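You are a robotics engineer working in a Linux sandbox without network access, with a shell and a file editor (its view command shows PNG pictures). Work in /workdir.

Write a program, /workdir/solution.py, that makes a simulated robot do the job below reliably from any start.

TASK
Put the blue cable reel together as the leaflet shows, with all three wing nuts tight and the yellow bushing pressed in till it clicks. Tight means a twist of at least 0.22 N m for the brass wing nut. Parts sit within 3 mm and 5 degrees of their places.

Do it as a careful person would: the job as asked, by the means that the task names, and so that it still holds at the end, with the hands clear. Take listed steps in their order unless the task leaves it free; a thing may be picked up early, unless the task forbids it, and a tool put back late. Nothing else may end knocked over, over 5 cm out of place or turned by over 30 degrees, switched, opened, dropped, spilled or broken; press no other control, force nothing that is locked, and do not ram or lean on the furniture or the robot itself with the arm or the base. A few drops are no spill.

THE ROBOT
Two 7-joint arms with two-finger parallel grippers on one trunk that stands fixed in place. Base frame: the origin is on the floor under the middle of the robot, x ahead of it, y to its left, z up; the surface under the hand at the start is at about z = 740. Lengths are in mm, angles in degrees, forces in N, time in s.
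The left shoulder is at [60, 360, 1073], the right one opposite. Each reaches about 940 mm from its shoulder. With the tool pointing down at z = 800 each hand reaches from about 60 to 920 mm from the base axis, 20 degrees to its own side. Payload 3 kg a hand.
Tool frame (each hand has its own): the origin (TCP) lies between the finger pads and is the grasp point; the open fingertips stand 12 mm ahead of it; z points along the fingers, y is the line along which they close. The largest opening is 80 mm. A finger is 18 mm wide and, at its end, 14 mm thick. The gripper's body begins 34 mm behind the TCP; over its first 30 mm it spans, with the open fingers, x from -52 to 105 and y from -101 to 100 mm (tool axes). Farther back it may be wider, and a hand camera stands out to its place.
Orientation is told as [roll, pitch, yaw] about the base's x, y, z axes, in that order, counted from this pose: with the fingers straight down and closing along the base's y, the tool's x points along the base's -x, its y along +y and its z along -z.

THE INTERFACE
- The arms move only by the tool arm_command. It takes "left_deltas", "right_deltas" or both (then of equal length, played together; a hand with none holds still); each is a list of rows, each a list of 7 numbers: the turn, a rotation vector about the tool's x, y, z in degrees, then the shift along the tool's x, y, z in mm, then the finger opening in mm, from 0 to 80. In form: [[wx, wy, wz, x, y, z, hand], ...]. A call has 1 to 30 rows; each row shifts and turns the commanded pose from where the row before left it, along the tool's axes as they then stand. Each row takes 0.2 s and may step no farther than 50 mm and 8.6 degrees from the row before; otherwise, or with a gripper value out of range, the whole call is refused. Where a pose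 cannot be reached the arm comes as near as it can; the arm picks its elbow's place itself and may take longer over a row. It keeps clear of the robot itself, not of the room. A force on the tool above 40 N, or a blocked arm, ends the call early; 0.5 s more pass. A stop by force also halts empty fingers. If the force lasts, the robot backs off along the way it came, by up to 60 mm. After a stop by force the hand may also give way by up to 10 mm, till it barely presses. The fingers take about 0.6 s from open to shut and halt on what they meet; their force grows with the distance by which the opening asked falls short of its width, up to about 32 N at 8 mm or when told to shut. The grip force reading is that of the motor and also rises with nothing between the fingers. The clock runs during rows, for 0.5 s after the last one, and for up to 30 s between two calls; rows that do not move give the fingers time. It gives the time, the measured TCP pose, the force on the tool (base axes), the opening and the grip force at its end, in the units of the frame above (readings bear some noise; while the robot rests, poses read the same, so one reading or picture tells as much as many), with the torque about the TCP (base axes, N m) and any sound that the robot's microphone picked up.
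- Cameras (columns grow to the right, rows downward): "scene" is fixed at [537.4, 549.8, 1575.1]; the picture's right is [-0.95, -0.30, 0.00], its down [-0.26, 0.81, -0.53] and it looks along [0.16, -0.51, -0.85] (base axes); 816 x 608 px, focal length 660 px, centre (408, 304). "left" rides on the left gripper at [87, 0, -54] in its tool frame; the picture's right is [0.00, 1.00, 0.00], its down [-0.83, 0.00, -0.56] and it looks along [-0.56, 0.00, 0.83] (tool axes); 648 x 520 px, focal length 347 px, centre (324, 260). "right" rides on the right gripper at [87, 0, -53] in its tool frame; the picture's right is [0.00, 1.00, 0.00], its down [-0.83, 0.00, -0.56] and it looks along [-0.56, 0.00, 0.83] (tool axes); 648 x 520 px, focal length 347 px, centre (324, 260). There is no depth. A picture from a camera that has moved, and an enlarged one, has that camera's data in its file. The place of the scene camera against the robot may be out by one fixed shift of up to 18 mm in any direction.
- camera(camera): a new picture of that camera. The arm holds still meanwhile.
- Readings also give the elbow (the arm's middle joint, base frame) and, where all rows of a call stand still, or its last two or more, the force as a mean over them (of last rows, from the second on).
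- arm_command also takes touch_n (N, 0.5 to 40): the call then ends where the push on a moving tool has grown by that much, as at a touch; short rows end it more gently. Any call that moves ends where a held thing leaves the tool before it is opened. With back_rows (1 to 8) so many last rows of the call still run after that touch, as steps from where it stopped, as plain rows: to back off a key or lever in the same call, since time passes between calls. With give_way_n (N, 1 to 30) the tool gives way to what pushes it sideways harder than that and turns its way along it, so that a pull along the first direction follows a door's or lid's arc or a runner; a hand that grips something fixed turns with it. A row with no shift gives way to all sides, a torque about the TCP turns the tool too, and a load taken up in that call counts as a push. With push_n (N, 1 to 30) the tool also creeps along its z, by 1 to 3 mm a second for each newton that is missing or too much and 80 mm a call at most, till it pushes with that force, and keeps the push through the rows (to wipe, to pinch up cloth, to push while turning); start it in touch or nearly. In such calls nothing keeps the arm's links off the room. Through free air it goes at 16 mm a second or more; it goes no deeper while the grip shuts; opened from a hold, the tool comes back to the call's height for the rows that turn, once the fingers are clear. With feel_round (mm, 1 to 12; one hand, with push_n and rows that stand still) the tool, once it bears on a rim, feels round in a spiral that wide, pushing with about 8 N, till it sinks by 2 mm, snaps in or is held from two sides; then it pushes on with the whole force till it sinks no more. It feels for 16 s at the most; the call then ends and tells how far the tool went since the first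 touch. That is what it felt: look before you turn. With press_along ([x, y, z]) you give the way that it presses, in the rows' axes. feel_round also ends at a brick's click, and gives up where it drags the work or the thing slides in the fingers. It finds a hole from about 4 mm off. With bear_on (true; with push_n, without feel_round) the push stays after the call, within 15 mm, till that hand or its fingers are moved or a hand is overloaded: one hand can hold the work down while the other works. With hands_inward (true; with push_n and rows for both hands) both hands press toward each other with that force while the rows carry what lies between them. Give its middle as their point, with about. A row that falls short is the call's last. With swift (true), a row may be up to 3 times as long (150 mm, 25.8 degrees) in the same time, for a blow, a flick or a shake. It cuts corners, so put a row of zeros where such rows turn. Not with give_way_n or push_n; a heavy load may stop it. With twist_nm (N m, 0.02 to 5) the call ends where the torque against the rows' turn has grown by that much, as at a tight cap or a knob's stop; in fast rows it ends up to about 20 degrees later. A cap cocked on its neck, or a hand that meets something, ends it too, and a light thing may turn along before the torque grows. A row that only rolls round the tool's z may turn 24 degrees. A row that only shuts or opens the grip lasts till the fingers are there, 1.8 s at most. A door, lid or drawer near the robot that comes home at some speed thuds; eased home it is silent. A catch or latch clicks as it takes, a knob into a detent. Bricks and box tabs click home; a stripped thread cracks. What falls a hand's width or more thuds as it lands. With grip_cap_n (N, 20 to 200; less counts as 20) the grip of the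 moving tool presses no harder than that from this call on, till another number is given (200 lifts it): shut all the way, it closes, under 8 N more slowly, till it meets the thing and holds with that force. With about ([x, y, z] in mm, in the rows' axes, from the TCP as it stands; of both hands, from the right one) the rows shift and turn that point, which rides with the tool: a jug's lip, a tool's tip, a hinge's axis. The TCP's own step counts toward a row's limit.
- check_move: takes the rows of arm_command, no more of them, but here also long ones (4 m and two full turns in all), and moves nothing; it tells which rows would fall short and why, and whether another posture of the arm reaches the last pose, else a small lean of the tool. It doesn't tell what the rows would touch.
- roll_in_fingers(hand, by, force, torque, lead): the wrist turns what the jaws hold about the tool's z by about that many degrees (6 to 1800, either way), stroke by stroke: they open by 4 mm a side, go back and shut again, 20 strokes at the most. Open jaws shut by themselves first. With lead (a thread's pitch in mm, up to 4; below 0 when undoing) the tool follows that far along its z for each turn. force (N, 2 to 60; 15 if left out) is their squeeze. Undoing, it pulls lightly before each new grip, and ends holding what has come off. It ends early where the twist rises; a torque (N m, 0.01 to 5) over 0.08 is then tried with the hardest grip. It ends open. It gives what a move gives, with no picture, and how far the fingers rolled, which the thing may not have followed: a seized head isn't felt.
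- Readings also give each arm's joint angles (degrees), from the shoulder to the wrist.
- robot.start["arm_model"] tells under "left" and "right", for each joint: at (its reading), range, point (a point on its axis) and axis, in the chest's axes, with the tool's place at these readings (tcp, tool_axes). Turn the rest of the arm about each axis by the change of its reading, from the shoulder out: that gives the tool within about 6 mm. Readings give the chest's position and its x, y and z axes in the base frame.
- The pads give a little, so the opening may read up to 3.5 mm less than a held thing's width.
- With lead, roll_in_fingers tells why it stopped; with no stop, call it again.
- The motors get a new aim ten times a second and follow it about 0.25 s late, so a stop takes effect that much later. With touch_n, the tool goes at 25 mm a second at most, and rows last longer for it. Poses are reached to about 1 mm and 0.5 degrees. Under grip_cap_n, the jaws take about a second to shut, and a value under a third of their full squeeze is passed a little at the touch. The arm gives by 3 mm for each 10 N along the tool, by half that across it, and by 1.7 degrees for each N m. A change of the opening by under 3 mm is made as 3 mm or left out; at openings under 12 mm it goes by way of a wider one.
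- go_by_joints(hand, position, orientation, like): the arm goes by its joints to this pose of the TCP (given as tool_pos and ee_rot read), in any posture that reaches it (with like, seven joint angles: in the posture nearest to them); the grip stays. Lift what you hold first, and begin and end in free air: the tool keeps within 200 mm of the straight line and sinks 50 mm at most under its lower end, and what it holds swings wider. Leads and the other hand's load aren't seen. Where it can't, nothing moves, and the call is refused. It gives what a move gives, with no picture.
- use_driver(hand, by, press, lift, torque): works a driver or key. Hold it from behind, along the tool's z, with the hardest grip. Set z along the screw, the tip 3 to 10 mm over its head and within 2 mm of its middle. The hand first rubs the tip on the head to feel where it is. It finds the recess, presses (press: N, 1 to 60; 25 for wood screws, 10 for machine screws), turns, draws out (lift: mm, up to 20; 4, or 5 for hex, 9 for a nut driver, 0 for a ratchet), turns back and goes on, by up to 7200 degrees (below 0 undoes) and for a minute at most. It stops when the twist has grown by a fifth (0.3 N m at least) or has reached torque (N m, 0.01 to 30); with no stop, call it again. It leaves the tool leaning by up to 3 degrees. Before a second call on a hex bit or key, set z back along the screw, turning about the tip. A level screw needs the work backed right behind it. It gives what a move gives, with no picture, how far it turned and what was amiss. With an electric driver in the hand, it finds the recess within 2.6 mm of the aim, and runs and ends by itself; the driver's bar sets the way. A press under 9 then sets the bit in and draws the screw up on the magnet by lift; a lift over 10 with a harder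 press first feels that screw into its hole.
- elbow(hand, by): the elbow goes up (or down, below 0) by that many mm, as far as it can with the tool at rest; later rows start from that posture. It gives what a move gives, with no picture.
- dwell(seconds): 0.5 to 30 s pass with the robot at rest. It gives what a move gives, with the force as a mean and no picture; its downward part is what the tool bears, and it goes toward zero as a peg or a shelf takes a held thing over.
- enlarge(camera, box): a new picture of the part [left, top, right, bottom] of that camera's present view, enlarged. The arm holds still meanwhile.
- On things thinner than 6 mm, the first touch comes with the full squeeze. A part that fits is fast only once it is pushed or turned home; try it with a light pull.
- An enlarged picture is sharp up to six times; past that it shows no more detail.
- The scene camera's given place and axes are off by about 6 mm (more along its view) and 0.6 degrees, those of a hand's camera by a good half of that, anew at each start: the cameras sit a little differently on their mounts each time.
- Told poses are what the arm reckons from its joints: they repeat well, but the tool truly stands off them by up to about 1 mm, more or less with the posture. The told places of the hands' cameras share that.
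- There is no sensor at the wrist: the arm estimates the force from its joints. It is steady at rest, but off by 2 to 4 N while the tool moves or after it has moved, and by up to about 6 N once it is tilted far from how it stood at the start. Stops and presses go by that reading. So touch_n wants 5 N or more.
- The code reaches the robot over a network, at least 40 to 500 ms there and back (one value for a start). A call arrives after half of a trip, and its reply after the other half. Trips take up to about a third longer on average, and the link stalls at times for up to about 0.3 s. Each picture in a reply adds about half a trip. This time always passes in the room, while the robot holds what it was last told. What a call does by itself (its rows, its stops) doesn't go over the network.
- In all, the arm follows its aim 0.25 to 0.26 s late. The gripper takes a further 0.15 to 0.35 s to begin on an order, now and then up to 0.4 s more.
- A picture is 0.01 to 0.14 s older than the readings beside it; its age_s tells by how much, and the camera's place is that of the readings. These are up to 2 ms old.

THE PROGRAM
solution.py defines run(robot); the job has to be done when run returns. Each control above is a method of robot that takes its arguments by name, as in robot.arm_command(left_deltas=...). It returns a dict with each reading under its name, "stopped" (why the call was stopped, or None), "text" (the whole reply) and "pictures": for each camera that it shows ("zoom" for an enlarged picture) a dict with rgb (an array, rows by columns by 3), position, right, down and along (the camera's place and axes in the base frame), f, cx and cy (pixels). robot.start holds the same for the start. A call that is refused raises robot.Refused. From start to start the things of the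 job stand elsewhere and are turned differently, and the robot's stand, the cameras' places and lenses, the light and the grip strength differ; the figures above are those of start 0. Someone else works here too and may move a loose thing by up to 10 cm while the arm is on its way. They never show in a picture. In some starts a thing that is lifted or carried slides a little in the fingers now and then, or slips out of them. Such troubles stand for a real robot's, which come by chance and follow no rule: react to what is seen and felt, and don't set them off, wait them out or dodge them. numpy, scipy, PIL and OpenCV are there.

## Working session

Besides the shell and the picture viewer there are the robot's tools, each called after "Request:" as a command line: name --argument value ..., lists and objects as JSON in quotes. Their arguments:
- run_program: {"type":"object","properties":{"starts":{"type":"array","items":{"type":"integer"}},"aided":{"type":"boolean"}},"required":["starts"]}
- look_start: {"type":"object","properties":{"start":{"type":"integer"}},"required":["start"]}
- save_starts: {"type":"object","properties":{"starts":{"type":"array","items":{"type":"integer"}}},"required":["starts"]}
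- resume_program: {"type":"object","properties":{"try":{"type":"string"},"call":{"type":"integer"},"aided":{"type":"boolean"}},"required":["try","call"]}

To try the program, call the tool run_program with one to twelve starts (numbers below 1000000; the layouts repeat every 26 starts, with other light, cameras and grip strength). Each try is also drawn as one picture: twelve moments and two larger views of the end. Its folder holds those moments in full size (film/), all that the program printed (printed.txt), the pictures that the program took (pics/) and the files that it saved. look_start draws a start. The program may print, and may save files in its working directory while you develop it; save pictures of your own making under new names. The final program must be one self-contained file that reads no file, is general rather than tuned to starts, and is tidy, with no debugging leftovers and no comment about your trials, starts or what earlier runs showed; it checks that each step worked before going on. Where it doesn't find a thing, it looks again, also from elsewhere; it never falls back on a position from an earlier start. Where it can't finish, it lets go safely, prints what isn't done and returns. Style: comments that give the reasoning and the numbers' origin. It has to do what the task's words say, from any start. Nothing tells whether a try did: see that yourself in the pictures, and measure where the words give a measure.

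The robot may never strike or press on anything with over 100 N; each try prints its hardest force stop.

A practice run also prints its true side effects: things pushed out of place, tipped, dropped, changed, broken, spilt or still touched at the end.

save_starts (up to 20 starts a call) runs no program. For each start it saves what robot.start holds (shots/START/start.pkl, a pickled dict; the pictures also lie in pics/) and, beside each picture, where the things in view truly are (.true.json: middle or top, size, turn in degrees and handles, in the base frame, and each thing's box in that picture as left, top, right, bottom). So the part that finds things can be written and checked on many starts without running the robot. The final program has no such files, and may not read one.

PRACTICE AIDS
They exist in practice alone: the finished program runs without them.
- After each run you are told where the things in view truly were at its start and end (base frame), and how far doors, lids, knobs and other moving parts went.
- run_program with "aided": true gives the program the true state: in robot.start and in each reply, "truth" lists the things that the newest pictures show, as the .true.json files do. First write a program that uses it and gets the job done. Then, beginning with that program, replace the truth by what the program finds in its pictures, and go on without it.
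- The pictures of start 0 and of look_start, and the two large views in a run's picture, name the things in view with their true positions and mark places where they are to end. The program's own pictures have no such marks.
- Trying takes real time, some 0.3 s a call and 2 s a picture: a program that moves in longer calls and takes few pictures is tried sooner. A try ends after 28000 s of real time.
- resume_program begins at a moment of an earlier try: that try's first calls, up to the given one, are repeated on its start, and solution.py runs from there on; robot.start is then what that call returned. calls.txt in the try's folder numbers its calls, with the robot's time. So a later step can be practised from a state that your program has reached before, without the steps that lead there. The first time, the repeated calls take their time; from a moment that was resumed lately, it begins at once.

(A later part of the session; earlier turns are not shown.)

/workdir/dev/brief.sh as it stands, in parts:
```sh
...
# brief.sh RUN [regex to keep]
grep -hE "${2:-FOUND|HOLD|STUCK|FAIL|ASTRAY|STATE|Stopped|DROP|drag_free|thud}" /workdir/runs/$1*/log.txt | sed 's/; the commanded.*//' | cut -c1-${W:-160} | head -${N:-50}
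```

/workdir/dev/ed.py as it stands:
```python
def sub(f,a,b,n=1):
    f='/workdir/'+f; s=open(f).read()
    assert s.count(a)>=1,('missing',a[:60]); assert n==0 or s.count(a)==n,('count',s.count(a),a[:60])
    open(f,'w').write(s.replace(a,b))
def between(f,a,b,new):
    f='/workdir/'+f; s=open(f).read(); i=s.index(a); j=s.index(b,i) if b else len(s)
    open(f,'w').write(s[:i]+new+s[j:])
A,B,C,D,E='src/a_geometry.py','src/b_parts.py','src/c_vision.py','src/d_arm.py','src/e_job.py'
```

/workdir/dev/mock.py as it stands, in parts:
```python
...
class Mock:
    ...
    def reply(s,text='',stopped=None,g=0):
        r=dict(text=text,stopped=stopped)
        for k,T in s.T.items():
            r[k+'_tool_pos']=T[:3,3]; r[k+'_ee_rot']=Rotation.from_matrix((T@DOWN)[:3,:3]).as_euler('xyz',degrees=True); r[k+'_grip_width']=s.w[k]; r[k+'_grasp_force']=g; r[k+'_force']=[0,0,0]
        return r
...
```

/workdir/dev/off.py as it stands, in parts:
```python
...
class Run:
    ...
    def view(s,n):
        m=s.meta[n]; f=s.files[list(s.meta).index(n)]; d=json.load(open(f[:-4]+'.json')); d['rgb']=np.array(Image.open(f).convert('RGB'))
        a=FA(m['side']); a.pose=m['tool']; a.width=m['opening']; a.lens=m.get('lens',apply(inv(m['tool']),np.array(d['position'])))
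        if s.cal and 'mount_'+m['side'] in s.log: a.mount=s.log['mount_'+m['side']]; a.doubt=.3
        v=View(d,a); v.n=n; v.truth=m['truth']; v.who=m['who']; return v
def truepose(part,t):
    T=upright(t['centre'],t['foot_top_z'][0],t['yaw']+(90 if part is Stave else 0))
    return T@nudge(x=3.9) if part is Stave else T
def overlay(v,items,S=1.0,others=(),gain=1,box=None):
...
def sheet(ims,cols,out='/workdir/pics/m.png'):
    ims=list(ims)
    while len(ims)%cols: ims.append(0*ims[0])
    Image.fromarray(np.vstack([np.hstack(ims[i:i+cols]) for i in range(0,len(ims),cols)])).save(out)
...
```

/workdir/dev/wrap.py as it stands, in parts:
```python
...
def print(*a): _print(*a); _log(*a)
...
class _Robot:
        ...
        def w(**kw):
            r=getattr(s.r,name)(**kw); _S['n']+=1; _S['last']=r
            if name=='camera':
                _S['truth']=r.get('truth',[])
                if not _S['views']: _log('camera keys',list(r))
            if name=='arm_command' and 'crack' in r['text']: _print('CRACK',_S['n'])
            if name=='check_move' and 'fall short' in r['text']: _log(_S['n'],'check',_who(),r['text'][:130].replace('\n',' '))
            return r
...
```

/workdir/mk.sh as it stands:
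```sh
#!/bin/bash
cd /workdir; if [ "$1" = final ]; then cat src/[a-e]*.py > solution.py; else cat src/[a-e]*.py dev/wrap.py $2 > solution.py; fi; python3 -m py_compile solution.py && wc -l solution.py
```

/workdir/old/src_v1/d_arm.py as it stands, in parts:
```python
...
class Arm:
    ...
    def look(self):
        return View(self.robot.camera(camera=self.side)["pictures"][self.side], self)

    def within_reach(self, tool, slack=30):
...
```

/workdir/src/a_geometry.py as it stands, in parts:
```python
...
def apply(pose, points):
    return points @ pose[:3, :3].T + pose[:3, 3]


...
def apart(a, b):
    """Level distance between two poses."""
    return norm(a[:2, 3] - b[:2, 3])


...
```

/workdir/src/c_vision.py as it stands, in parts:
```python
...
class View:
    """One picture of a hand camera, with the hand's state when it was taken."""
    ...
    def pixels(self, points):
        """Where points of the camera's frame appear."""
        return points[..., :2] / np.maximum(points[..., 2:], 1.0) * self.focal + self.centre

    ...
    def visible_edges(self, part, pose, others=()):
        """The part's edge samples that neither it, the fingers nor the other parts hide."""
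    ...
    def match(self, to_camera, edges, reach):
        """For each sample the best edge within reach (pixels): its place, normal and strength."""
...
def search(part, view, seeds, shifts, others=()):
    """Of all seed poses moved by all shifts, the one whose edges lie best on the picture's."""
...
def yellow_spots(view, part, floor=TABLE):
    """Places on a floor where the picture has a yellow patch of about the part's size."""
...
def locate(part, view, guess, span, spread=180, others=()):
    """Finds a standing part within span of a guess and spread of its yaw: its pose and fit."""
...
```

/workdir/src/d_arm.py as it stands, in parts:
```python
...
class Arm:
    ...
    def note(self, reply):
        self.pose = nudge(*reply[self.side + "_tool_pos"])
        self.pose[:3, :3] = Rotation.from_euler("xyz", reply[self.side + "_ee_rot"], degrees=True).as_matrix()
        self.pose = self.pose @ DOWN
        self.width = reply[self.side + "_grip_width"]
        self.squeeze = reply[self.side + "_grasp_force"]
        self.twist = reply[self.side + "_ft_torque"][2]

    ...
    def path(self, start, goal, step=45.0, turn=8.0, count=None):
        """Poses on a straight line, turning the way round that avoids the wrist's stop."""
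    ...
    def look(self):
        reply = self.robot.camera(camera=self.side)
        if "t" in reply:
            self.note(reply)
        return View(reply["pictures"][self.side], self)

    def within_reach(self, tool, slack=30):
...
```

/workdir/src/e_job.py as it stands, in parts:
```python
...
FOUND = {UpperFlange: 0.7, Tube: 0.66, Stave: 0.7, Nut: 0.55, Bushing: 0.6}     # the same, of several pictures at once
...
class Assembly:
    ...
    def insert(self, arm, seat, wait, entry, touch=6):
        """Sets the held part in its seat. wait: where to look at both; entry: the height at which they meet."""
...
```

```bash
cd /workdir; head -3 runs/037*/log.txt | cut -c1-400; cat > dev/sum.sh <<'E'
#!/bin/bash
# sum.sh RUN: the short story of a run
f=$(ls /workdir/runs/$1*/log.txt)
grep -hE "CAL|FOUND|STUCK|ASTRAY|Stopped|DROP|thud|crack|drag_free<|check |snap|out of reach|force on the tool" $f | sed 's/; the commanded.*//' | cut -c1-${W:-170} | head -${N:-30}
grep -hE "HOLD" $f | awk '{printf "%s/%s/%s>%s ",substr($2,1,1),$3,$(NF>15?0:0)?"":"",""}' >/dev/null
grep -hE "HOLD" $f | sed -E 's/ *HOLD (.)[a-z]* (.*) cost ([0-9]+) w[0-9]+ lean ([0-9]+) -> ([0-9]+).*/\1:\2:\3:\4/' | tr '\n' ' '; echo
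grep -hE "^== STATE" $f | awk '{printf "%s:%s ",$3,$4}'; echo
echo -n "lowerings: "; grep -hE "lower<.*touch" $f | awk '{for(i=1;i<=NF;i++) if($i ~ /\]$/){printf "%s ",$i; break}}'; echo
grep -hE "screw_down.* w [0-6]\.[0-9] g [2-9]" -A1 $f | grep -v "^--" | grep screw_down | sed -E 's/^([0-9]+) (.) [^ ]* \[.* ([0-9.]+) *\] (y[-0-9.]+) .* (m[-0-9.]+) w ([0-9.]+) .*/\1\2 z\3 \4 \5 w\6;/' | tr '\n' ' '; echo
E
chmod +x dev/sum.sh; dev/sum.sh 037; grep -E "see_held|is_seated|see_reel<bring" runs/037*/log.txt | cut -c1-175 | awk 'NR<=45'
```

```text
1 l park<arm_on [ 479.8  400.1 1000.2] y0.1 l0.1 f [ 1.9 -0.3  1.1] m0.00 w 79.9 g 0.0 q7 -4 t1 r0 
2 r look_round<survey [ 589.9 -230.  1014.7] y0.0 l0.0 f [ 2.8 -1.  -0.1] m0.01 w 79.9 g 0.1 q7 13 t2 r1 
camera keys ['stopped', 'text', 'taken', 'truth', 'pictures']
    CAL right 0.92 [-2.9 -0.7 -2.5] [-0.22, -0.1, 0.34] [717.9  15.1 740. ] y21.2 t0.0 ERR [-0.1  1.1  0. ] y-0.8 truetilt 0
    CAL left 0.90 [-3.3  3.  -4.7] [-0.23, 0.12, 0.16] [717.7  14.6 740. ] y22.1 t0.0 ERR [-0.3  0.6  0. ] y0.1 truetilt 0
484 r press<fit_bushing [703.5  32.2 889.7] y62.8 l0.3 f [-2.1 -3.7 18.3] m0.06 w 22.0 g 0.4 q7 -23 t904 r1500 heard: snap
l:axle tube:0:0 l:stave:0:0 l:stave:0:0 l:stave:0:0 l:stave:0:0 l:stave:0:0 l:stave:0:0 r:upper flange:0:0 r:wing nut:0:0 l:wing nut:0:0 l:wing nut:0:0 r:bushing:0:0 
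51:calibrate_cameras 71:fit_tube 93:fit_stave 115:fit_stave 137:fit_stave 159:fit_stave 181:fit_stave 203:fit_stave 227:fit_upper_flange 295:fit_nut 364:fit_nut 433:fit_nut 485:fit_bushing 
lowerings: 839.7] ] 839.4] 865.5] 872.3] 871.9] 872.4] 891.8] 890.8] 893.2] 891.8] 882.7] 
279l z974.7 y-90.1 m-0.11 w0.0; 280l z876.2 y-90.0 m0.01 w0.0; 281l z866.5 y-90.0 m0.05 w0.0; 282l z866.4 y-90.0 m0.03 w0.0; 283r z874.7 y13.3 m0.17 w2.7; 284r z874.7 y-24.4 m0.44 w2.9; 285r z875. y-25.0 m0.21 w23.8; 288r z875. y155.2 m0.28 w2.5; 289r z875.4 y63.7 m0.52 w3.1; 290r z874.5 y62.8 m0.07 w24.1; 295l z971. y-90.0 m-0.05 w0.0; 348r z973.9 y109.9 m0.10 w0.0; 349r z877.1 y109.7 m0.15 w0.0; 350r z866.3 y109.7 m0.12 w0.0; 351r z866.2 y109.8 m0.15 w0.0; 352l z874.9 y-166.8 m0.06 w2.7; 353l z874.9 y155.2 m0.12 w2.7; 354l z875.2 y155.2 m0.03 w23.8; 357l z874.8 y-24.8 m0.13 w2.5; 358l z875. y-116.1 m0.60 w2.9; 359l z874.4 y-117.2 m0.12 w23.8; 364r z970.1 y110.0 m0.15 w0.0; 417r z976.1 y80.1 m0.12 w0.0; 418r z877.9 y80.1 m0.13 w0.0; 419r z866.3 y80.0 m0.09 w0.0; 420r z866.2 y80.2 m0.10 w0.0; 421l z875. y-167.0 m-0.02 w2.5; 422l z874.9 y155.0 m0.17 w2.5; 423l z875.1 y155.0 m0.05 w23.6; 426l z874.6 y-25.1 m0.05 w2.7; 427l z874.6 y-116.2 m0.38 w2.7; 428l z874.6 y-117.0 m-0.03 w23.8; 433r z969.8 y80.0 m0.05 w0.0; 
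    fit see_held<bring axle tube [63] 0.90 [717.4  14.6 778.2] y-8.0 t0.5 ERR [-0.5  0.3 -0.3] y0.0 truetilt 0 inhand [ 0.7 -0.2 82.8] [ 0.   0.3 -0. ]
    fit see_reel<bring lower flange [63] 0.76 [717.8  14.4 740.3] y22.1 t0.0 ERR [-0.2  0.4  0.3] y0.1 truetilt 0 
    fit is_seated<check_reel axle tube [71] 0.95 [717.3  14.3 756.8] y-7.5 t0.6 ERR [-0.2  0.2  0.3] y0.0 truetilt 0 
    fit see_held<bring stave [83] 0.82 [773.8  87.5 764.5] y52.0 t0.2 ERR [-0.5  0.3  0. ] y0.0 truetilt 0 inhand [ 0.1 -0.  92.4] [0.  0.1 0.4]
    fit see_held<bring stave [83] 0.94 [774.1  87.4 763.5] y52.7 t0.5 ERR [ 0.1  0.1 -1. ] y0.7 truetilt 0 inhand [-0.2  0.1 93.4] [ 0.   0.4 -0.3]
    fit see_reel<bring lower flange [83] 0.94 [718.1  14.4 740.1] y22.5 t0.0 ERR [0.1 0.4 0.1] y0.5 truetilt 0 
    fit is_seated<check_reel axle tube [93] 0.91 [704.   24.2 756.6] y57.2 t0.6 ERR [-0.6  0.1  0.1] y0.0 truetilt 0 
    fit is_seated<check_reel stave [93] 0.93 [670.9  88.  747. ] y118.9 t0.4 ERR [-0.2  1.3 -0.5] y-0.1 truetilt 0 
    fit see_held<bring stave [105] 0.81 [753.6 101.  765. ] y56.7 t0.2 ERR [-0.4 -0.3 -0.5] y-0.3 truetilt 0 inhand [ 0.2  0.1 91.8] [-0.   0.1  0.6]
    fit see_held<bring stave [105] 0.85 [753.9 101.  764.2] y57.2 t0.4 ERR [ 0.1 -0.4 -1.3] y0.2 truetilt 0 inhand [-0.1  0.2 92.6] [-0.   0.3  0.1]
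    fit see_reel<bring lower flange [105] 0.83 [704.6  23.8 740.1] y87.2 t0.0 ERR [ 0.6 -0.2  0.1] y0.2 truetilt 0 
    fit is_seated<check_reel axle tube [115] 0.98 [699.5  30.2 756.4] y117.7 t0.0 ERR [ 0.5  0.2 -0.1] y0.0 truetilt 0 
    fit is_seated<check_reel stave [115] 0.92 [626.1  31.9 748. ] y179.7 t1.0 ERR [-1.2  0.6  0.4] y-0.3 truetilt 0 
    fit is_seated<check_reel stave [115] 0.91 [664.7  93.1 747.3] y119.7 t0.5 ERR [-0.4  1.3 -0.3] y-0.3 truetilt 0 
    fit see_held<bring stave [127] 0.84 [748.3 107.4 765.2] y57.5 t0.2 ERR [ 0.1 -0.1 -0.3] y-0.5 truetilt 0 inhand [ 0.5 -0.  91.9] [0.  0.1 0.3]
    fit see_held<bring stave [127] 0.90 [748.6 107.3 764.3] y58.0 t0.3 ERR [ 0.7 -0.2 -1.2] y0.0 truetilt 0 inhand [ 0.2  0.2 92.8] [-0.   0.4 -0.2]
    fit see_reel<bring lower flange [127] 0.99 [698.6  29.3 740.2] y147.7 t0.0 ERR [-0.4  0.3  0.2] y-0.3 truetilt 0 
    fit is_seated<check_reel axle tube [137] 1.00 [697.7  29.2 756.2] y177.4 t0.2 ERR [-0.2  0.1 -0.3] y0.0 truetilt 0 
    fit is_seated<check_reel stave [137] 0.96 [658.5 -31.2 748.4] y-121.3 t0.8 ERR [-0.9  0.8  0.9] y-0.3 truetilt 0 
    fit is_seated<check_reel stave [137] 0.92 [624.9  31.4 747.9] y179.2 t1.1 ERR [-1.4 -0.1  0.3] y0.2 truetilt 0 
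    fit is_seated<check_reel stave [137] 0.93 [663.8  92.  747.1] y119.3 t0.4 ERR [-0.2  0.3 -0.4] y0.3 truetilt 0 
    fit see_held<bring stave [149] 0.78 [747.  105.5 765.5] y57.3 t0.2 ERR [ 0.   0.3 -0. ] y-0.7 truetilt 0 inhand [-0.3  0.  92.3] [-0.   0.1  0.4]
    fit see_held<bring stave [149] 0.84 [747.3 105.4 764.6] y57.9 t0.4 ERR [ 0.6  0.1 -0.9] y-0.1 truetilt 0 inhand [-0.6  0.2 93.2] [-0.1  0.3 -0.2]
    fit see_reel<bring lower flange [149] 0.83 [697.8  28.6 740.1] y-152.6 t0.0 ERR [-0.2 -0.4  0.1] y-0.6 truetilt 0 
    fit is_seated<check_reel axle tube [159] 1.00 [698.2  29.7 756.2] y-121.7 t0.1 ERR [ 0.2  0.7 -0.3] y0.0 truetilt 0 
    fit is_seated<check_reel stave [159] 0.83 [732.3 -33.  747. ] y-60.6 t0.1 ERR [-0.6  0.3 -0.5] y0.4 truetilt 0 
    fit is_seated<check_reel stave [159] 0.91 [660.4 -31.1 748. ] y-121.0 t0.3 ERR [-0.4  0.2  0.5] y-0.0 truetilt 0 
    fit is_seated<check_reel stave [159] 1.00 [627.1  31.2 747.7] y179.4 t0.0 ERR [-0.   0.1  0.2] y0.4 truetilt 0 
    fit is_seated<check_reel stave [159] 0.89 [663.9  92.7 747.6] y119.5 t0.4 ERR [-0.1  1.   0.1] y0.5 truetilt 0 
    fit see_held<bring stave [171] 0.80 [745.8 107.4 765. ] y57.6 t0.0 ERR [-0.3  0.1 -0.5] y-0.4 truetilt 0 inhand [ 0.1 -0.  91.6] [0.  0.1 0.7]
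    fit see_held<bring stave [171] 0.86 [746.1 107.3 764.2] y58.1 t0.3 ERR [ 0.2 -0.1 -1.3] y0.1 truetilt 0 inhand [-0.2  0.1 92.4] [-0.   0.3  0.2]
    fit see_reel<bring lower flange [171] 0.94 [698.2  29.2 740.1] y-91.7 t0.0 ERR [-0.8  0.2  0.1] y0.3 truetilt 0 
    fit is_seated<check_reel axle tube [181] 1.00 [696.9  28.9 756.5] y-63.1 t0.2 ERR [-0.   0.8 -0. ] y0.0 truetilt 0 
    fit is_seated<check_reel stave [181] 0.92 [768.5  26.6 746.6] y-1.6 t0.2 ERR [-0.2  0.6 -0.9] y-0.6 truetilt 0 
    fit is_seated<check_reel stave [181] 0.83 [729.3 -34.6 747.1] y-62.1 t0.7 ERR [-1.   0.1 -0.4] y-1.1 truetilt 0 
    fit is_seated<check_reel stave [181] 0.95 [657.9 -30.8 748.1] y-122.0 t0.6 ERR [-0.6  0.3  0.6] y-1.0 truetilt 0 
    fit is_seated<check_reel stave [181] 1.00 [625.9  31.8 747.8] y178.5 t0.0 ERR [-0.2  0.6  0.3] y-0.5 truetilt 0 
    fit is_seated<check_reel stave [181] 0.89 [663.7  92.8 747.8] y118.8 t0.4 ERR [-0.5  1.   0.2] y-0.2 truetilt 0 
    fit see_held<bring stave [193] 0.79 [747.5 106.1 765. ] y56.6 t0.2 ERR [ 0.3 -0.3 -0.5] y-0.4 truetilt 0 inhand [ 0.1 -0.  91.7] [-0.1 -0.   0.3]
    fit see_held<bring stave [193] 0.98 [748.1 106.  763.7] y57.5 t0.4 ERR [ 1.1 -0.6 -1.8] y0.5 truetilt 0 inhand [-0.4  0.2 93. ] [-0.1  0.3 -0.6]
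    fit see_reel<bring lower flange [193] 0.74 [697.2  28.6 740.1] y-33.1 t0.0 ERR [ 0.2 -0.4  0.1] y-0.1 truetilt 0 
    fit is_seated<check_reel axle tube [203] 1.00 [700.2  28.8 756.6] y-116.9 t0.1 ERR [ 0.2 -0.3  0.1] y0.0 truetilt 0 
    fit is_seated<check_reel stave [203] 0.87 [739.8 -30.8 747.5] y-55.5 t0.2 ERR [-0.3 -0.5  0. ] y-0.5 truetilt 0 
    fit is_seated<check_reel stave [203] 0.97 [667.8 -35.  748.3] y-115.9 t0.5 ERR [-1.1  0.4  0.8] y-0.9 truetilt 0 
    fit is_seated<check_reel stave [203] 1.00 [629.5  23.9 748.2] y-175.5 t0.1 ERR [-0.7  0.2  0.7] y-0.5 truetilt 0 
```

View /workdir/runs/037_start1/film.png

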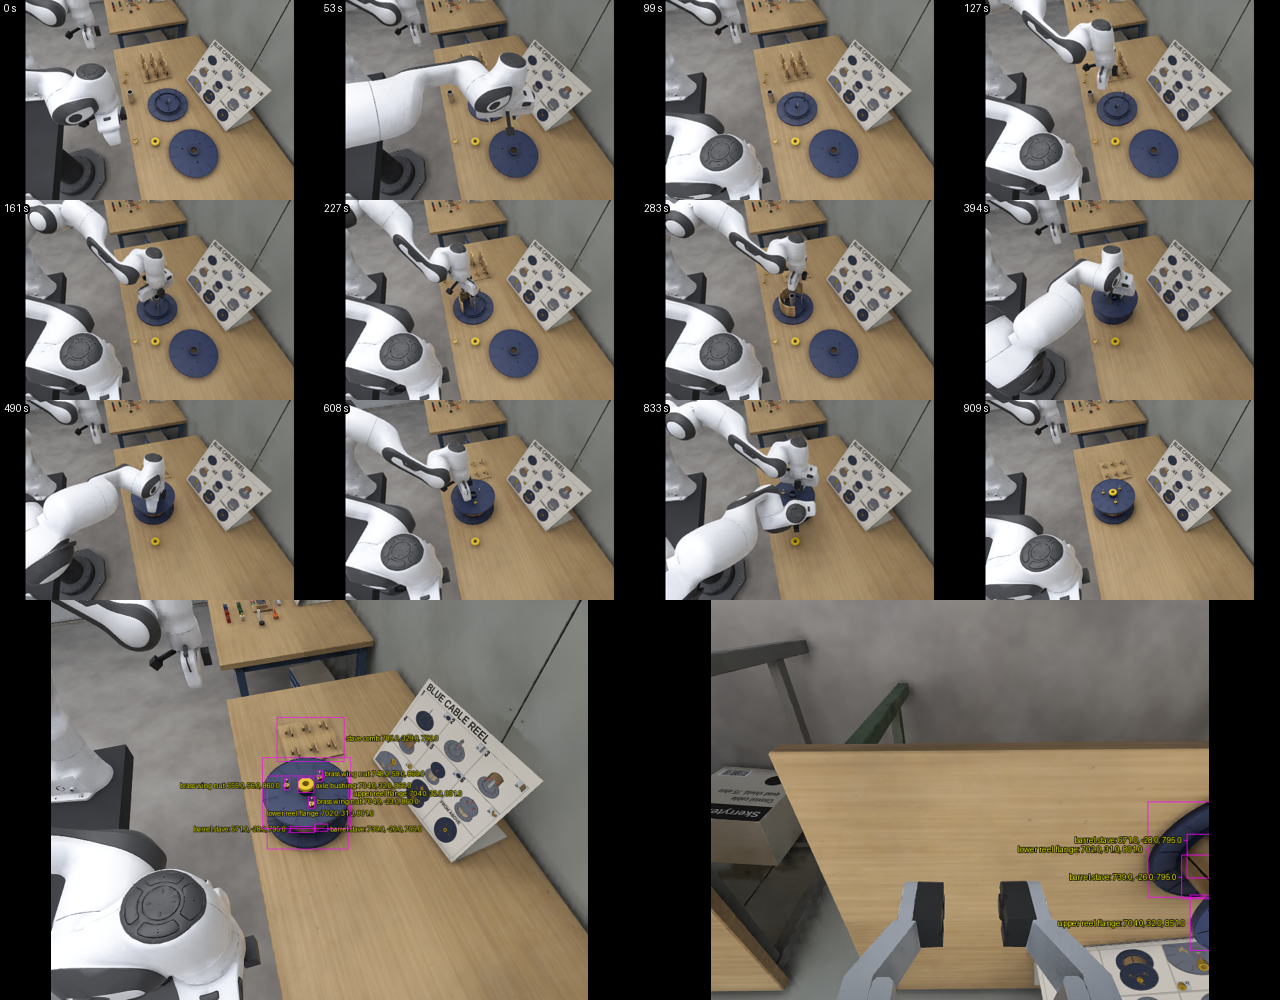

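```bash
cd /workdir && cat > /tmp/e.py <<'E'
import sys; sys.path.insert(0,'dev')
from ed import *
sub(D,'''        reply = self.robot.camera(camera=self.side)
        if "t" in reply:
            self.note(reply)
        return View(reply["pictures"][self.side], self)
''','''        return View(self.robot.camera(camera=self.side)["pictures"][self.side], self)
''')
E
python3 /tmp/e.py
cat > dev/sum.sh <<'E'
#!/bin/bash
# sum.sh RUN: the short story of a run
for f in $(ls /workdir/runs/$1*/log.txt); do echo "#### $f"
grep -hE "FOUND|STUCK|ASTRAY|Stopped|DROP|thud|crack|drag_free<|check |snap|out of reach|force on the tool|Error" $f | sed 's/; the commanded.*//; s/ f \[[^]]*\]//; s/stops so far.* N//' | cut -c1-${W:-170} | head -${N:-24}
grep -hE "HOLD" $f | sed -E 's/ *HOLD (.)[a-z]* .*(...) cost ([0-9]+) w[0-9]+ lean ([0-9]+) -> ([0-9]+).*/\1:\2:\3:\4/' | tr '\n' ' '; echo
grep -hE "^== STATE" $f | awk '{printf "%s:%s ",$3,$4}' | sed 's/fit_//g'; echo
python3 - $f <<'P'
import re,sys
L=open(sys.argv[1]).read().split('\n'); out=[]; prev=None
for l in L:
    m=re.match(r'(\d+) (.) screw_down\S* \[(.*?)\] y(\S+) .* m(\S+) w (\S+)',l)
    if m:
        c=(m[1],float(m[4]),float(m[5]),float(m[6]))
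        if prev and prev[3]<7 and c[3]>20 and int(c[0])==int(prev[0])+1: out.append('%s:%.2f/w%.1f'%(c[0],prev[2]-c[2],prev[3]))
        prev=c
print('twists',*out)
print('min shares',{k:min([float(m[1]) for l in L if (m:=re.search(k+r' \[\d+\] (\S+)',l))] or [9]) for k in('is_seated<check_reel stave','see_reel<bring lower flange','see_reel<bring upper flange')},'lowers',sum('lower<' in l and 'touch' in l for l in L))
P
done
E
./mk.sh
```

```text
1878 solution.py
```

Request:
run_program --starts '[2,5]' --aided true

```text
start 2: the program ran to its end; ended at 959 s after 469 calls; force stops 0; side effects: none; picture: runs/038_start2/film.png
truly, at the start (base frame, mm): lower reel flange middle [725.0, 18.0, 801.0], turned -98.0 degrees; barrel stave middle [733.0, 374.0, 795.0], turned -70.0 degrees; barrel stave middle [792.0, 396.0, 795.0], turned -70.0 degrees; barrel stave middle [851.0, 418.0, 795.0], turned -70.0 degrees; barrel stave middle [770.0, 276.0, 795.0], turned -70.0 degrees; barrel stave middle [829.0, 298.0, 795.0], turned -70.0 degrees; barrel stave middle [888.0, 320.0, 795.0], turned -70.0 degrees; axle tube middle [642.0, 225.0, 785.0], turned -107.0 degrees; upper reel flange middle [824.0, -306.0, 755.0], turned -80.0 degrees; axle bushing middle [600.0, -175.0, 751.0], turned -75.0 degrees; brass wing nut middle [653.0, 289.0, 749.0], turned -73.0 degrees; brass wing nut middle [599.0, 307.0, 749.0], turned -105.0 degrees; brass wing nut middle [644.0, -234.0, 749.0], turned -109.0 degrees
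truly, at the end (base frame, mm): lower reel flange middle [707.0, 4.0, 801.0], turned 152.0 degrees; barrel stave middle [743.0, -53.0, 795.0], turned -147.0 degrees; barrel stave middle [675.0, -56.0, 795.0], turned 152.0 degrees; upper reel flange middle [708.0, 4.0, 851.0], turned -89.0 degrees; axle bushing middle [708.0, 4.0, 866.0], turned -74.0 degrees; brass wing nut middle [659.0, 30.0, 860.0], turned -115.0 degrees; brass wing nut middle [753.0, 32.0, 860.0], turned -99.0 degrees; brass wing nut middle [708.0, -50.0, 860.0], turned -112.0 degrees; stave comb middle [816.0, 349.0, 752.0], turned -68.0 degrees
The reel is together.

start 5: the program ran to its end; ended at 95 s after 31 calls; force stops 0; side effects: none; picture: runs/038_start5/film.png
truly, at the start (base frame, mm): lower reel flange middle [729.0, 15.0, 801.0], turned -104.0 degrees; barrel stave middle [788.0, 400.0, 795.0], turned -124.0 degrees; barrel stave middle [840.0, 365.0, 795.0], turned -124.0 degrees; barrel stave middle [893.0, 329.0, 795.0], turned -124.0 degrees; barrel stave middle [730.0, 314.0, 795.0], turned -124.0 degrees; barrel stave middle [782.0, 278.0, 795.0], turned -124.0 degrees; barrel stave middle [834.0, 243.0, 795.0], turned -124.0 degrees; axle tube middle [597.0, 211.0, 785.0], turned -109.0 degrees; upper reel flange middle [798.0, -290.0, 755.0], turned -91.0 degrees; axle bushing middle [608.0, -175.0, 751.0], turned -80.0 degrees; brass wing nut middle [576.0, 270.0, 749.0], turned -87.0 degrees; brass wing nut middle [570.0, 382.0, 749.0], turned -122.0 degrees; brass wing nut middle [573.0, -303.0, 749.0], turned -96.0 degrees
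truly, at the end (base frame, mm): lower reel flange middle [729.0, 15.0, 801.0], turned -104.0 degrees; barrel stave middle [788.0, 400.0, 795.0], turned -124.0 degrees; barrel stave middle [840.0, 365.0, 795.0], turned -124.0 degrees; barrel stave middle [893.0, 329.0, 795.0], turned -124.0 degrees; barrel stave middle [730.0, 314.0, 795.0], turned -124.0 degrees; barrel stave middle [782.0, 278.0, 795.0], turned -124.0 degrees; barrel stave middle [834.0, 243.0, 795.0], turned -124.0 degrees; axle tube middle [597.0, 211.0, 785.0], turned -109.0 degrees; upper reel flange middle [798.0, -290.0, 755.0], turned -91.0 degrees; axle bushing middle [608.0, -175.0, 751.0], turned -80.0 degrees; brass wing nut middle [576.0, 270.0, 749.0], turned -87.0 degrees; brass wing nut middle [570.0, 382.0, 749.0], turned -122.0 degrees; brass wing nut middle [573.0, -303.0, 749.0], turned -96.0 degrees; stave comb middle [812.0, 321.0, 752.0], turned -124.0 degrees
Stopped: could not find every wing nut. Not fitted: axle tube, stave, stave, stave, stave, stave, stave, upper flange, wing nut, wing nut, wing nut, bushing.
```

```bash
cd /workdir; dev/sum.sh 038_start2; cat dev/t5.py; python3 - <<'E'
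exec(open('/workdir/dev/off.py').read())
R=Run(38,start='5'); ims=[]
for n in R.meta:
    v=R.view(n)
    if v.arm.side!='left' and n>8: continue
    im=overlay(v,[])
    for g in yellow_spots(v,Nut):
        p=v.pixels(apply(inv(v.pose),g[:3,3]+(0,0,9))); cv2.circle(im,tuple(p.astype(int)),22,(255,0,0),1)
    for t in v.truth:
        if 'nut' in t['name']:
            T=truepose(Nut,t); print(n,t['centre'],len(v.visible_edges(Nut,T)),round(apart(v.pose,T)),round(locate(Nut,v,T,10)[1],2),[round(apart(g,T)) for g in yellow_spots(v,Nut) if apart(g,T)<25])
    ims.append(im)
sheet(ims[:6],3)
E
```

```text
#### /workdir/runs/038_start2/log.txt
466 r press<fit_bushing [708.2   4.4 889.6] y61.8 l0.3 m-0.05 w 22.3 g 1.2 q7 -24 t953 r1618 heard: snap
l:ube:0:0 l:ave:0:0 l:ave:0:0 l:ave:198:10 l:ave:0:0 l:ave:0:0 l:ave:30:0 r:nge:0:0 r:nut:0:0 l:nut:0:0 l:nut:0:0 r:ing:0:0 
58:calibrate_cameras 78:tube 100:stave 122:stave 144:stave 166:stave 188:stave 210:stave 233:upper_flange 301:nut 370:nut 439:nut 467:bushing 
twists 291:0.12/w2.7 296:0.53/w3.4 360:0.07/w2.5 365:0.39/w2.5 429:0.03/w2.5
min shares {'is_seated<check_reel stave': 0.82, 'see_reel<bring lower flange': 0.83, 'see_reel<bring upper flange': 0.59} lowers 8
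exec(open('/workdir/dev/off.py').read())
for a in sys.argv[1:]:
    R=Run(int(a.split(':')[0]),cal=False,start=(a+':').split(':')[1]); vs=[R.view(n) for n in list(R.meta)[:4]]
    truth={tuple(t['centre']):t for v in vs for t in v.truth}
    for part,count in {LowerFlange: 1, UpperFlange: 1, Tube: 1, Stave: 6, Nut: 3, Bushing: 1}.items():
        t0=time.time(); tr=[truepose(part,t) for t in truth.values() if t['name']==NAMES[part]]
        f=Assembly.detect(part,vs,count+2)
        ranks=[[int(min(apart(g,t) for t in tr)<12) for g in scan(part,v,748 if part is Stave else 740,count+2)] for v in vs] if part not in(Nut,Bushing) else ''
        print(a,part.name,[round(min(apart(g,t) for t in tr)) for g in f],'%.0fs'%(time.time()-t0),' '.join(''.join(map(str,r)) for r in ranks))
3 [576.0, 270.0, 749.0] 0 504 0.0 []
3 [570.0, 382.0, 749.0] 0 614 0.0 []
3 [573.0, -303.0, 749.0] 77 101 0.86 [5]
5 [576.0, 270.0, 749.0] 73 709 0.41 []
5 [570.0, 382.0, 749.0] 73 821 0.14 []
5 [573.0, -303.0, 749.0] 77 164 0.62 []
8 [576.0, 270.0, 749.0] 75 84 0.75 []
8 [570.0, 382.0, 749.0] 81 167 0.64 []
8 [573.0, -303.0, 749.0] 0 537 0.0 []
10 [576.0, 270.0, 749.0] 76 191 0.66 []
10 [570.0, 382.0, 749.0] 79 116 0.63 []
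10 [573.0, -303.0, 749.0] 73 744 0.58 []
18 [576.0, 270.0, 749.0] 81 150 0.62 []
18 [570.0, 382.0, 749.0] 0 262 0.0 []
18 [573.0, -303.0, 749.0] 0 423 0.0 []
20 [576.0, 270.0, 749.0] 75 175 0.69 [7]
20 [570.0, 382.0, 749.0] 0 182 0.0 []
20 [573.0, -303.0, 749.0] 0 649 0.0 []
27 [576.0, 270.0, 749.0] 78 101 0.77 [2]
27 [570.0, 382.0, 749.0] 80 65 0.74 []
27 [573.0, -303.0, 749.0] 0 655 0.0 []
29 [576.0, 270.0, 749.0] 74 303 0.57 [10]
29 [570.0, 382.0, 749.0] 81 206 0.6 []
29 [573.0, -303.0, 749.0] 73 863 0.56 []
```

View /workdir/pics/m.png

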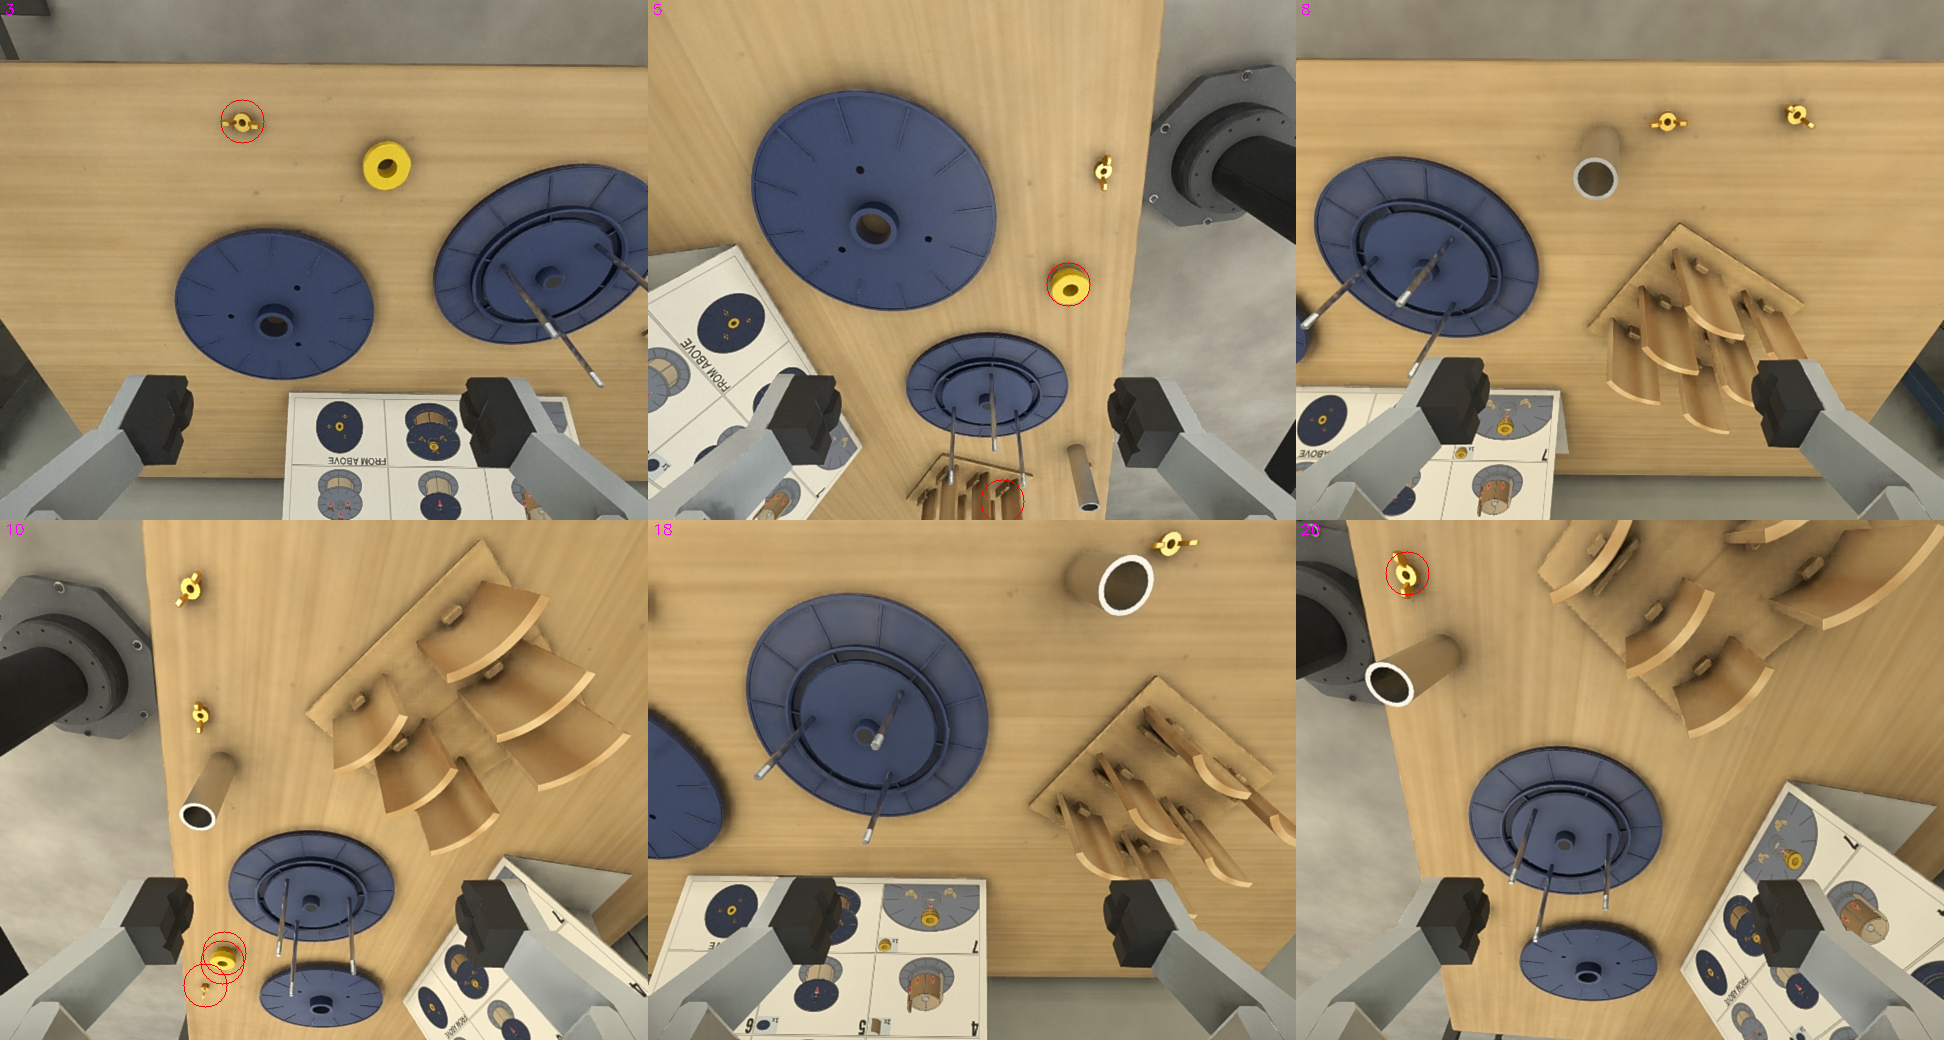

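```bash
cd /workdir && grep -E "^4(2[5-9]|3[0-9]) " runs/038_start2/log.txt | cut -c1-220; python3 - <<'E'
exec(open('/workdir/dev/off.py').read())
ims=[]
for r,st,ns in((38,'5',(8,10)),(38,'2',(8,10)),(37,'1',(8,10)),(26,'4',(8,10))):
    R=Run(r,start=st,cal=False)
    for n in ns:
        if n not in R.meta: n=list(R.meta)[2]
        v=R.view(n); t=[t for t in v.truth if 'nut' in t['name'] and t['centre'][1]>0][0]
        p=v.pixels(apply(inv(v.pose),np.array(t['centre']))).astype(int)
        c=v.rgb[p[1]-30:p[1]+30,p[0]-30:p[0]+30]; rgb=c[...,:3]
        bg=np.median(rgb.reshape(-1,3),0); ch=np.log(rgb+12)-np.log(bg+12)
        y=(ch[...,0]+ch[...,1])/2-ch[...,2]
        col=[rgb,np.dstack([128+2*(c[...,3]-np.median(c[...,3]))]*3),np.dstack([128+200*y]*3),np.dstack([128+200*ch.mean(2)]*3)]
        ims.append(cv2.resize(np.clip(np.vstack(col),0,255).astype(np.uint8),None,fx=3.5,fy=3.5,interpolation=0))
sheet(ims,8)
E
```

```text
425 r hold_reel<screw_down [691.2 -92.5 866.2] y80.0 l38.0 f [-0.6 -2.4 -0.4] m-0.11 w 0.0 g 25.5 q7 -83 t883 r1300 stopped in row 6 (right hand): touch; the commanded pose now lies on the row's line, as far along as the
426 r hold_reel<screw_down [691.3 -92.5 866.2] y80.0 l38.0 f [-3.4 -2.8 10.2] m-0.08 w 0.0 g 24.8 q7 -83 t885 r1314 
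427 l screw_down<fit_nut [751.7  31.7 875. ] y-166.7 l0.1 f [0.  0.7 0.1] m-0.03 w 2.5 g 34.9 q7 -127 t886 r1334 
428 l screw_down<fit_nut [751.7  31.9 874.9] y155.1 l0.2 f [-0.9  1.4 -1.4] m-0.16 w 2.5 g 34.9 q7 -164 t889 r1360 
429 l screw_down<fit_nut [751.5  31.9 875.2] y155.1 l0.2 f [-1.8  1.8 -2.4] m-0.19 w 23.5 g 0.1 q7 -164 t890 r1381 
431 l wind_back<screw_down [752.5  31.4 874. ] y-24.9 l0.1 f [-1.   2.3 -0.7] m-0.18 w 23.5 g 0.1 q7 6 t894 r1425 
432 l screw_down<fit_nut [752.5  31.9 874.2] y-24.9 l0.2 f [-0.6  3.3  0.2] m-0.13 w 2.5 g 35.4 q7 6 t896 r1446 
433 l screw_down<fit_nut [752.4  31.7 874.5] y-115.6 l0.2 f [ 0.7  0.6 -0.5] m0.78 w 7.1 g 34.6 q7 -79 t902 r1511 
434 l screw_down<fit_nut [752.2  31.7 874.7] y-116.7 l0.2 f [-1.1  2.2  0. ] m-0.04 w 24.1 g 0.0 q7 -80 t903 r1531 
436 l screw_down<fit_nut [752.2  31.7 874.8] y-116.7 l0.2 f [-0.7  2.2  0.1] m-0.04 w 24.1 g 0.0 q7 -80 t905 r1544 
438 l screw_down<fit_nut [752.5  31.8 929.5] y-116.7 l0.2 f [-1.3  1.7 -1.5] m0.05 w 24.1 g 0.0 q7 -81 t907 r1554 
439 r screw_down<fit_nut [ 681.6 -151.6  969.2] y80.1 l38.0 f [-2.1  1.4 -0.4] m-0.29 w 0.0 g 25.3 q7 -84 t909 r1558 
```

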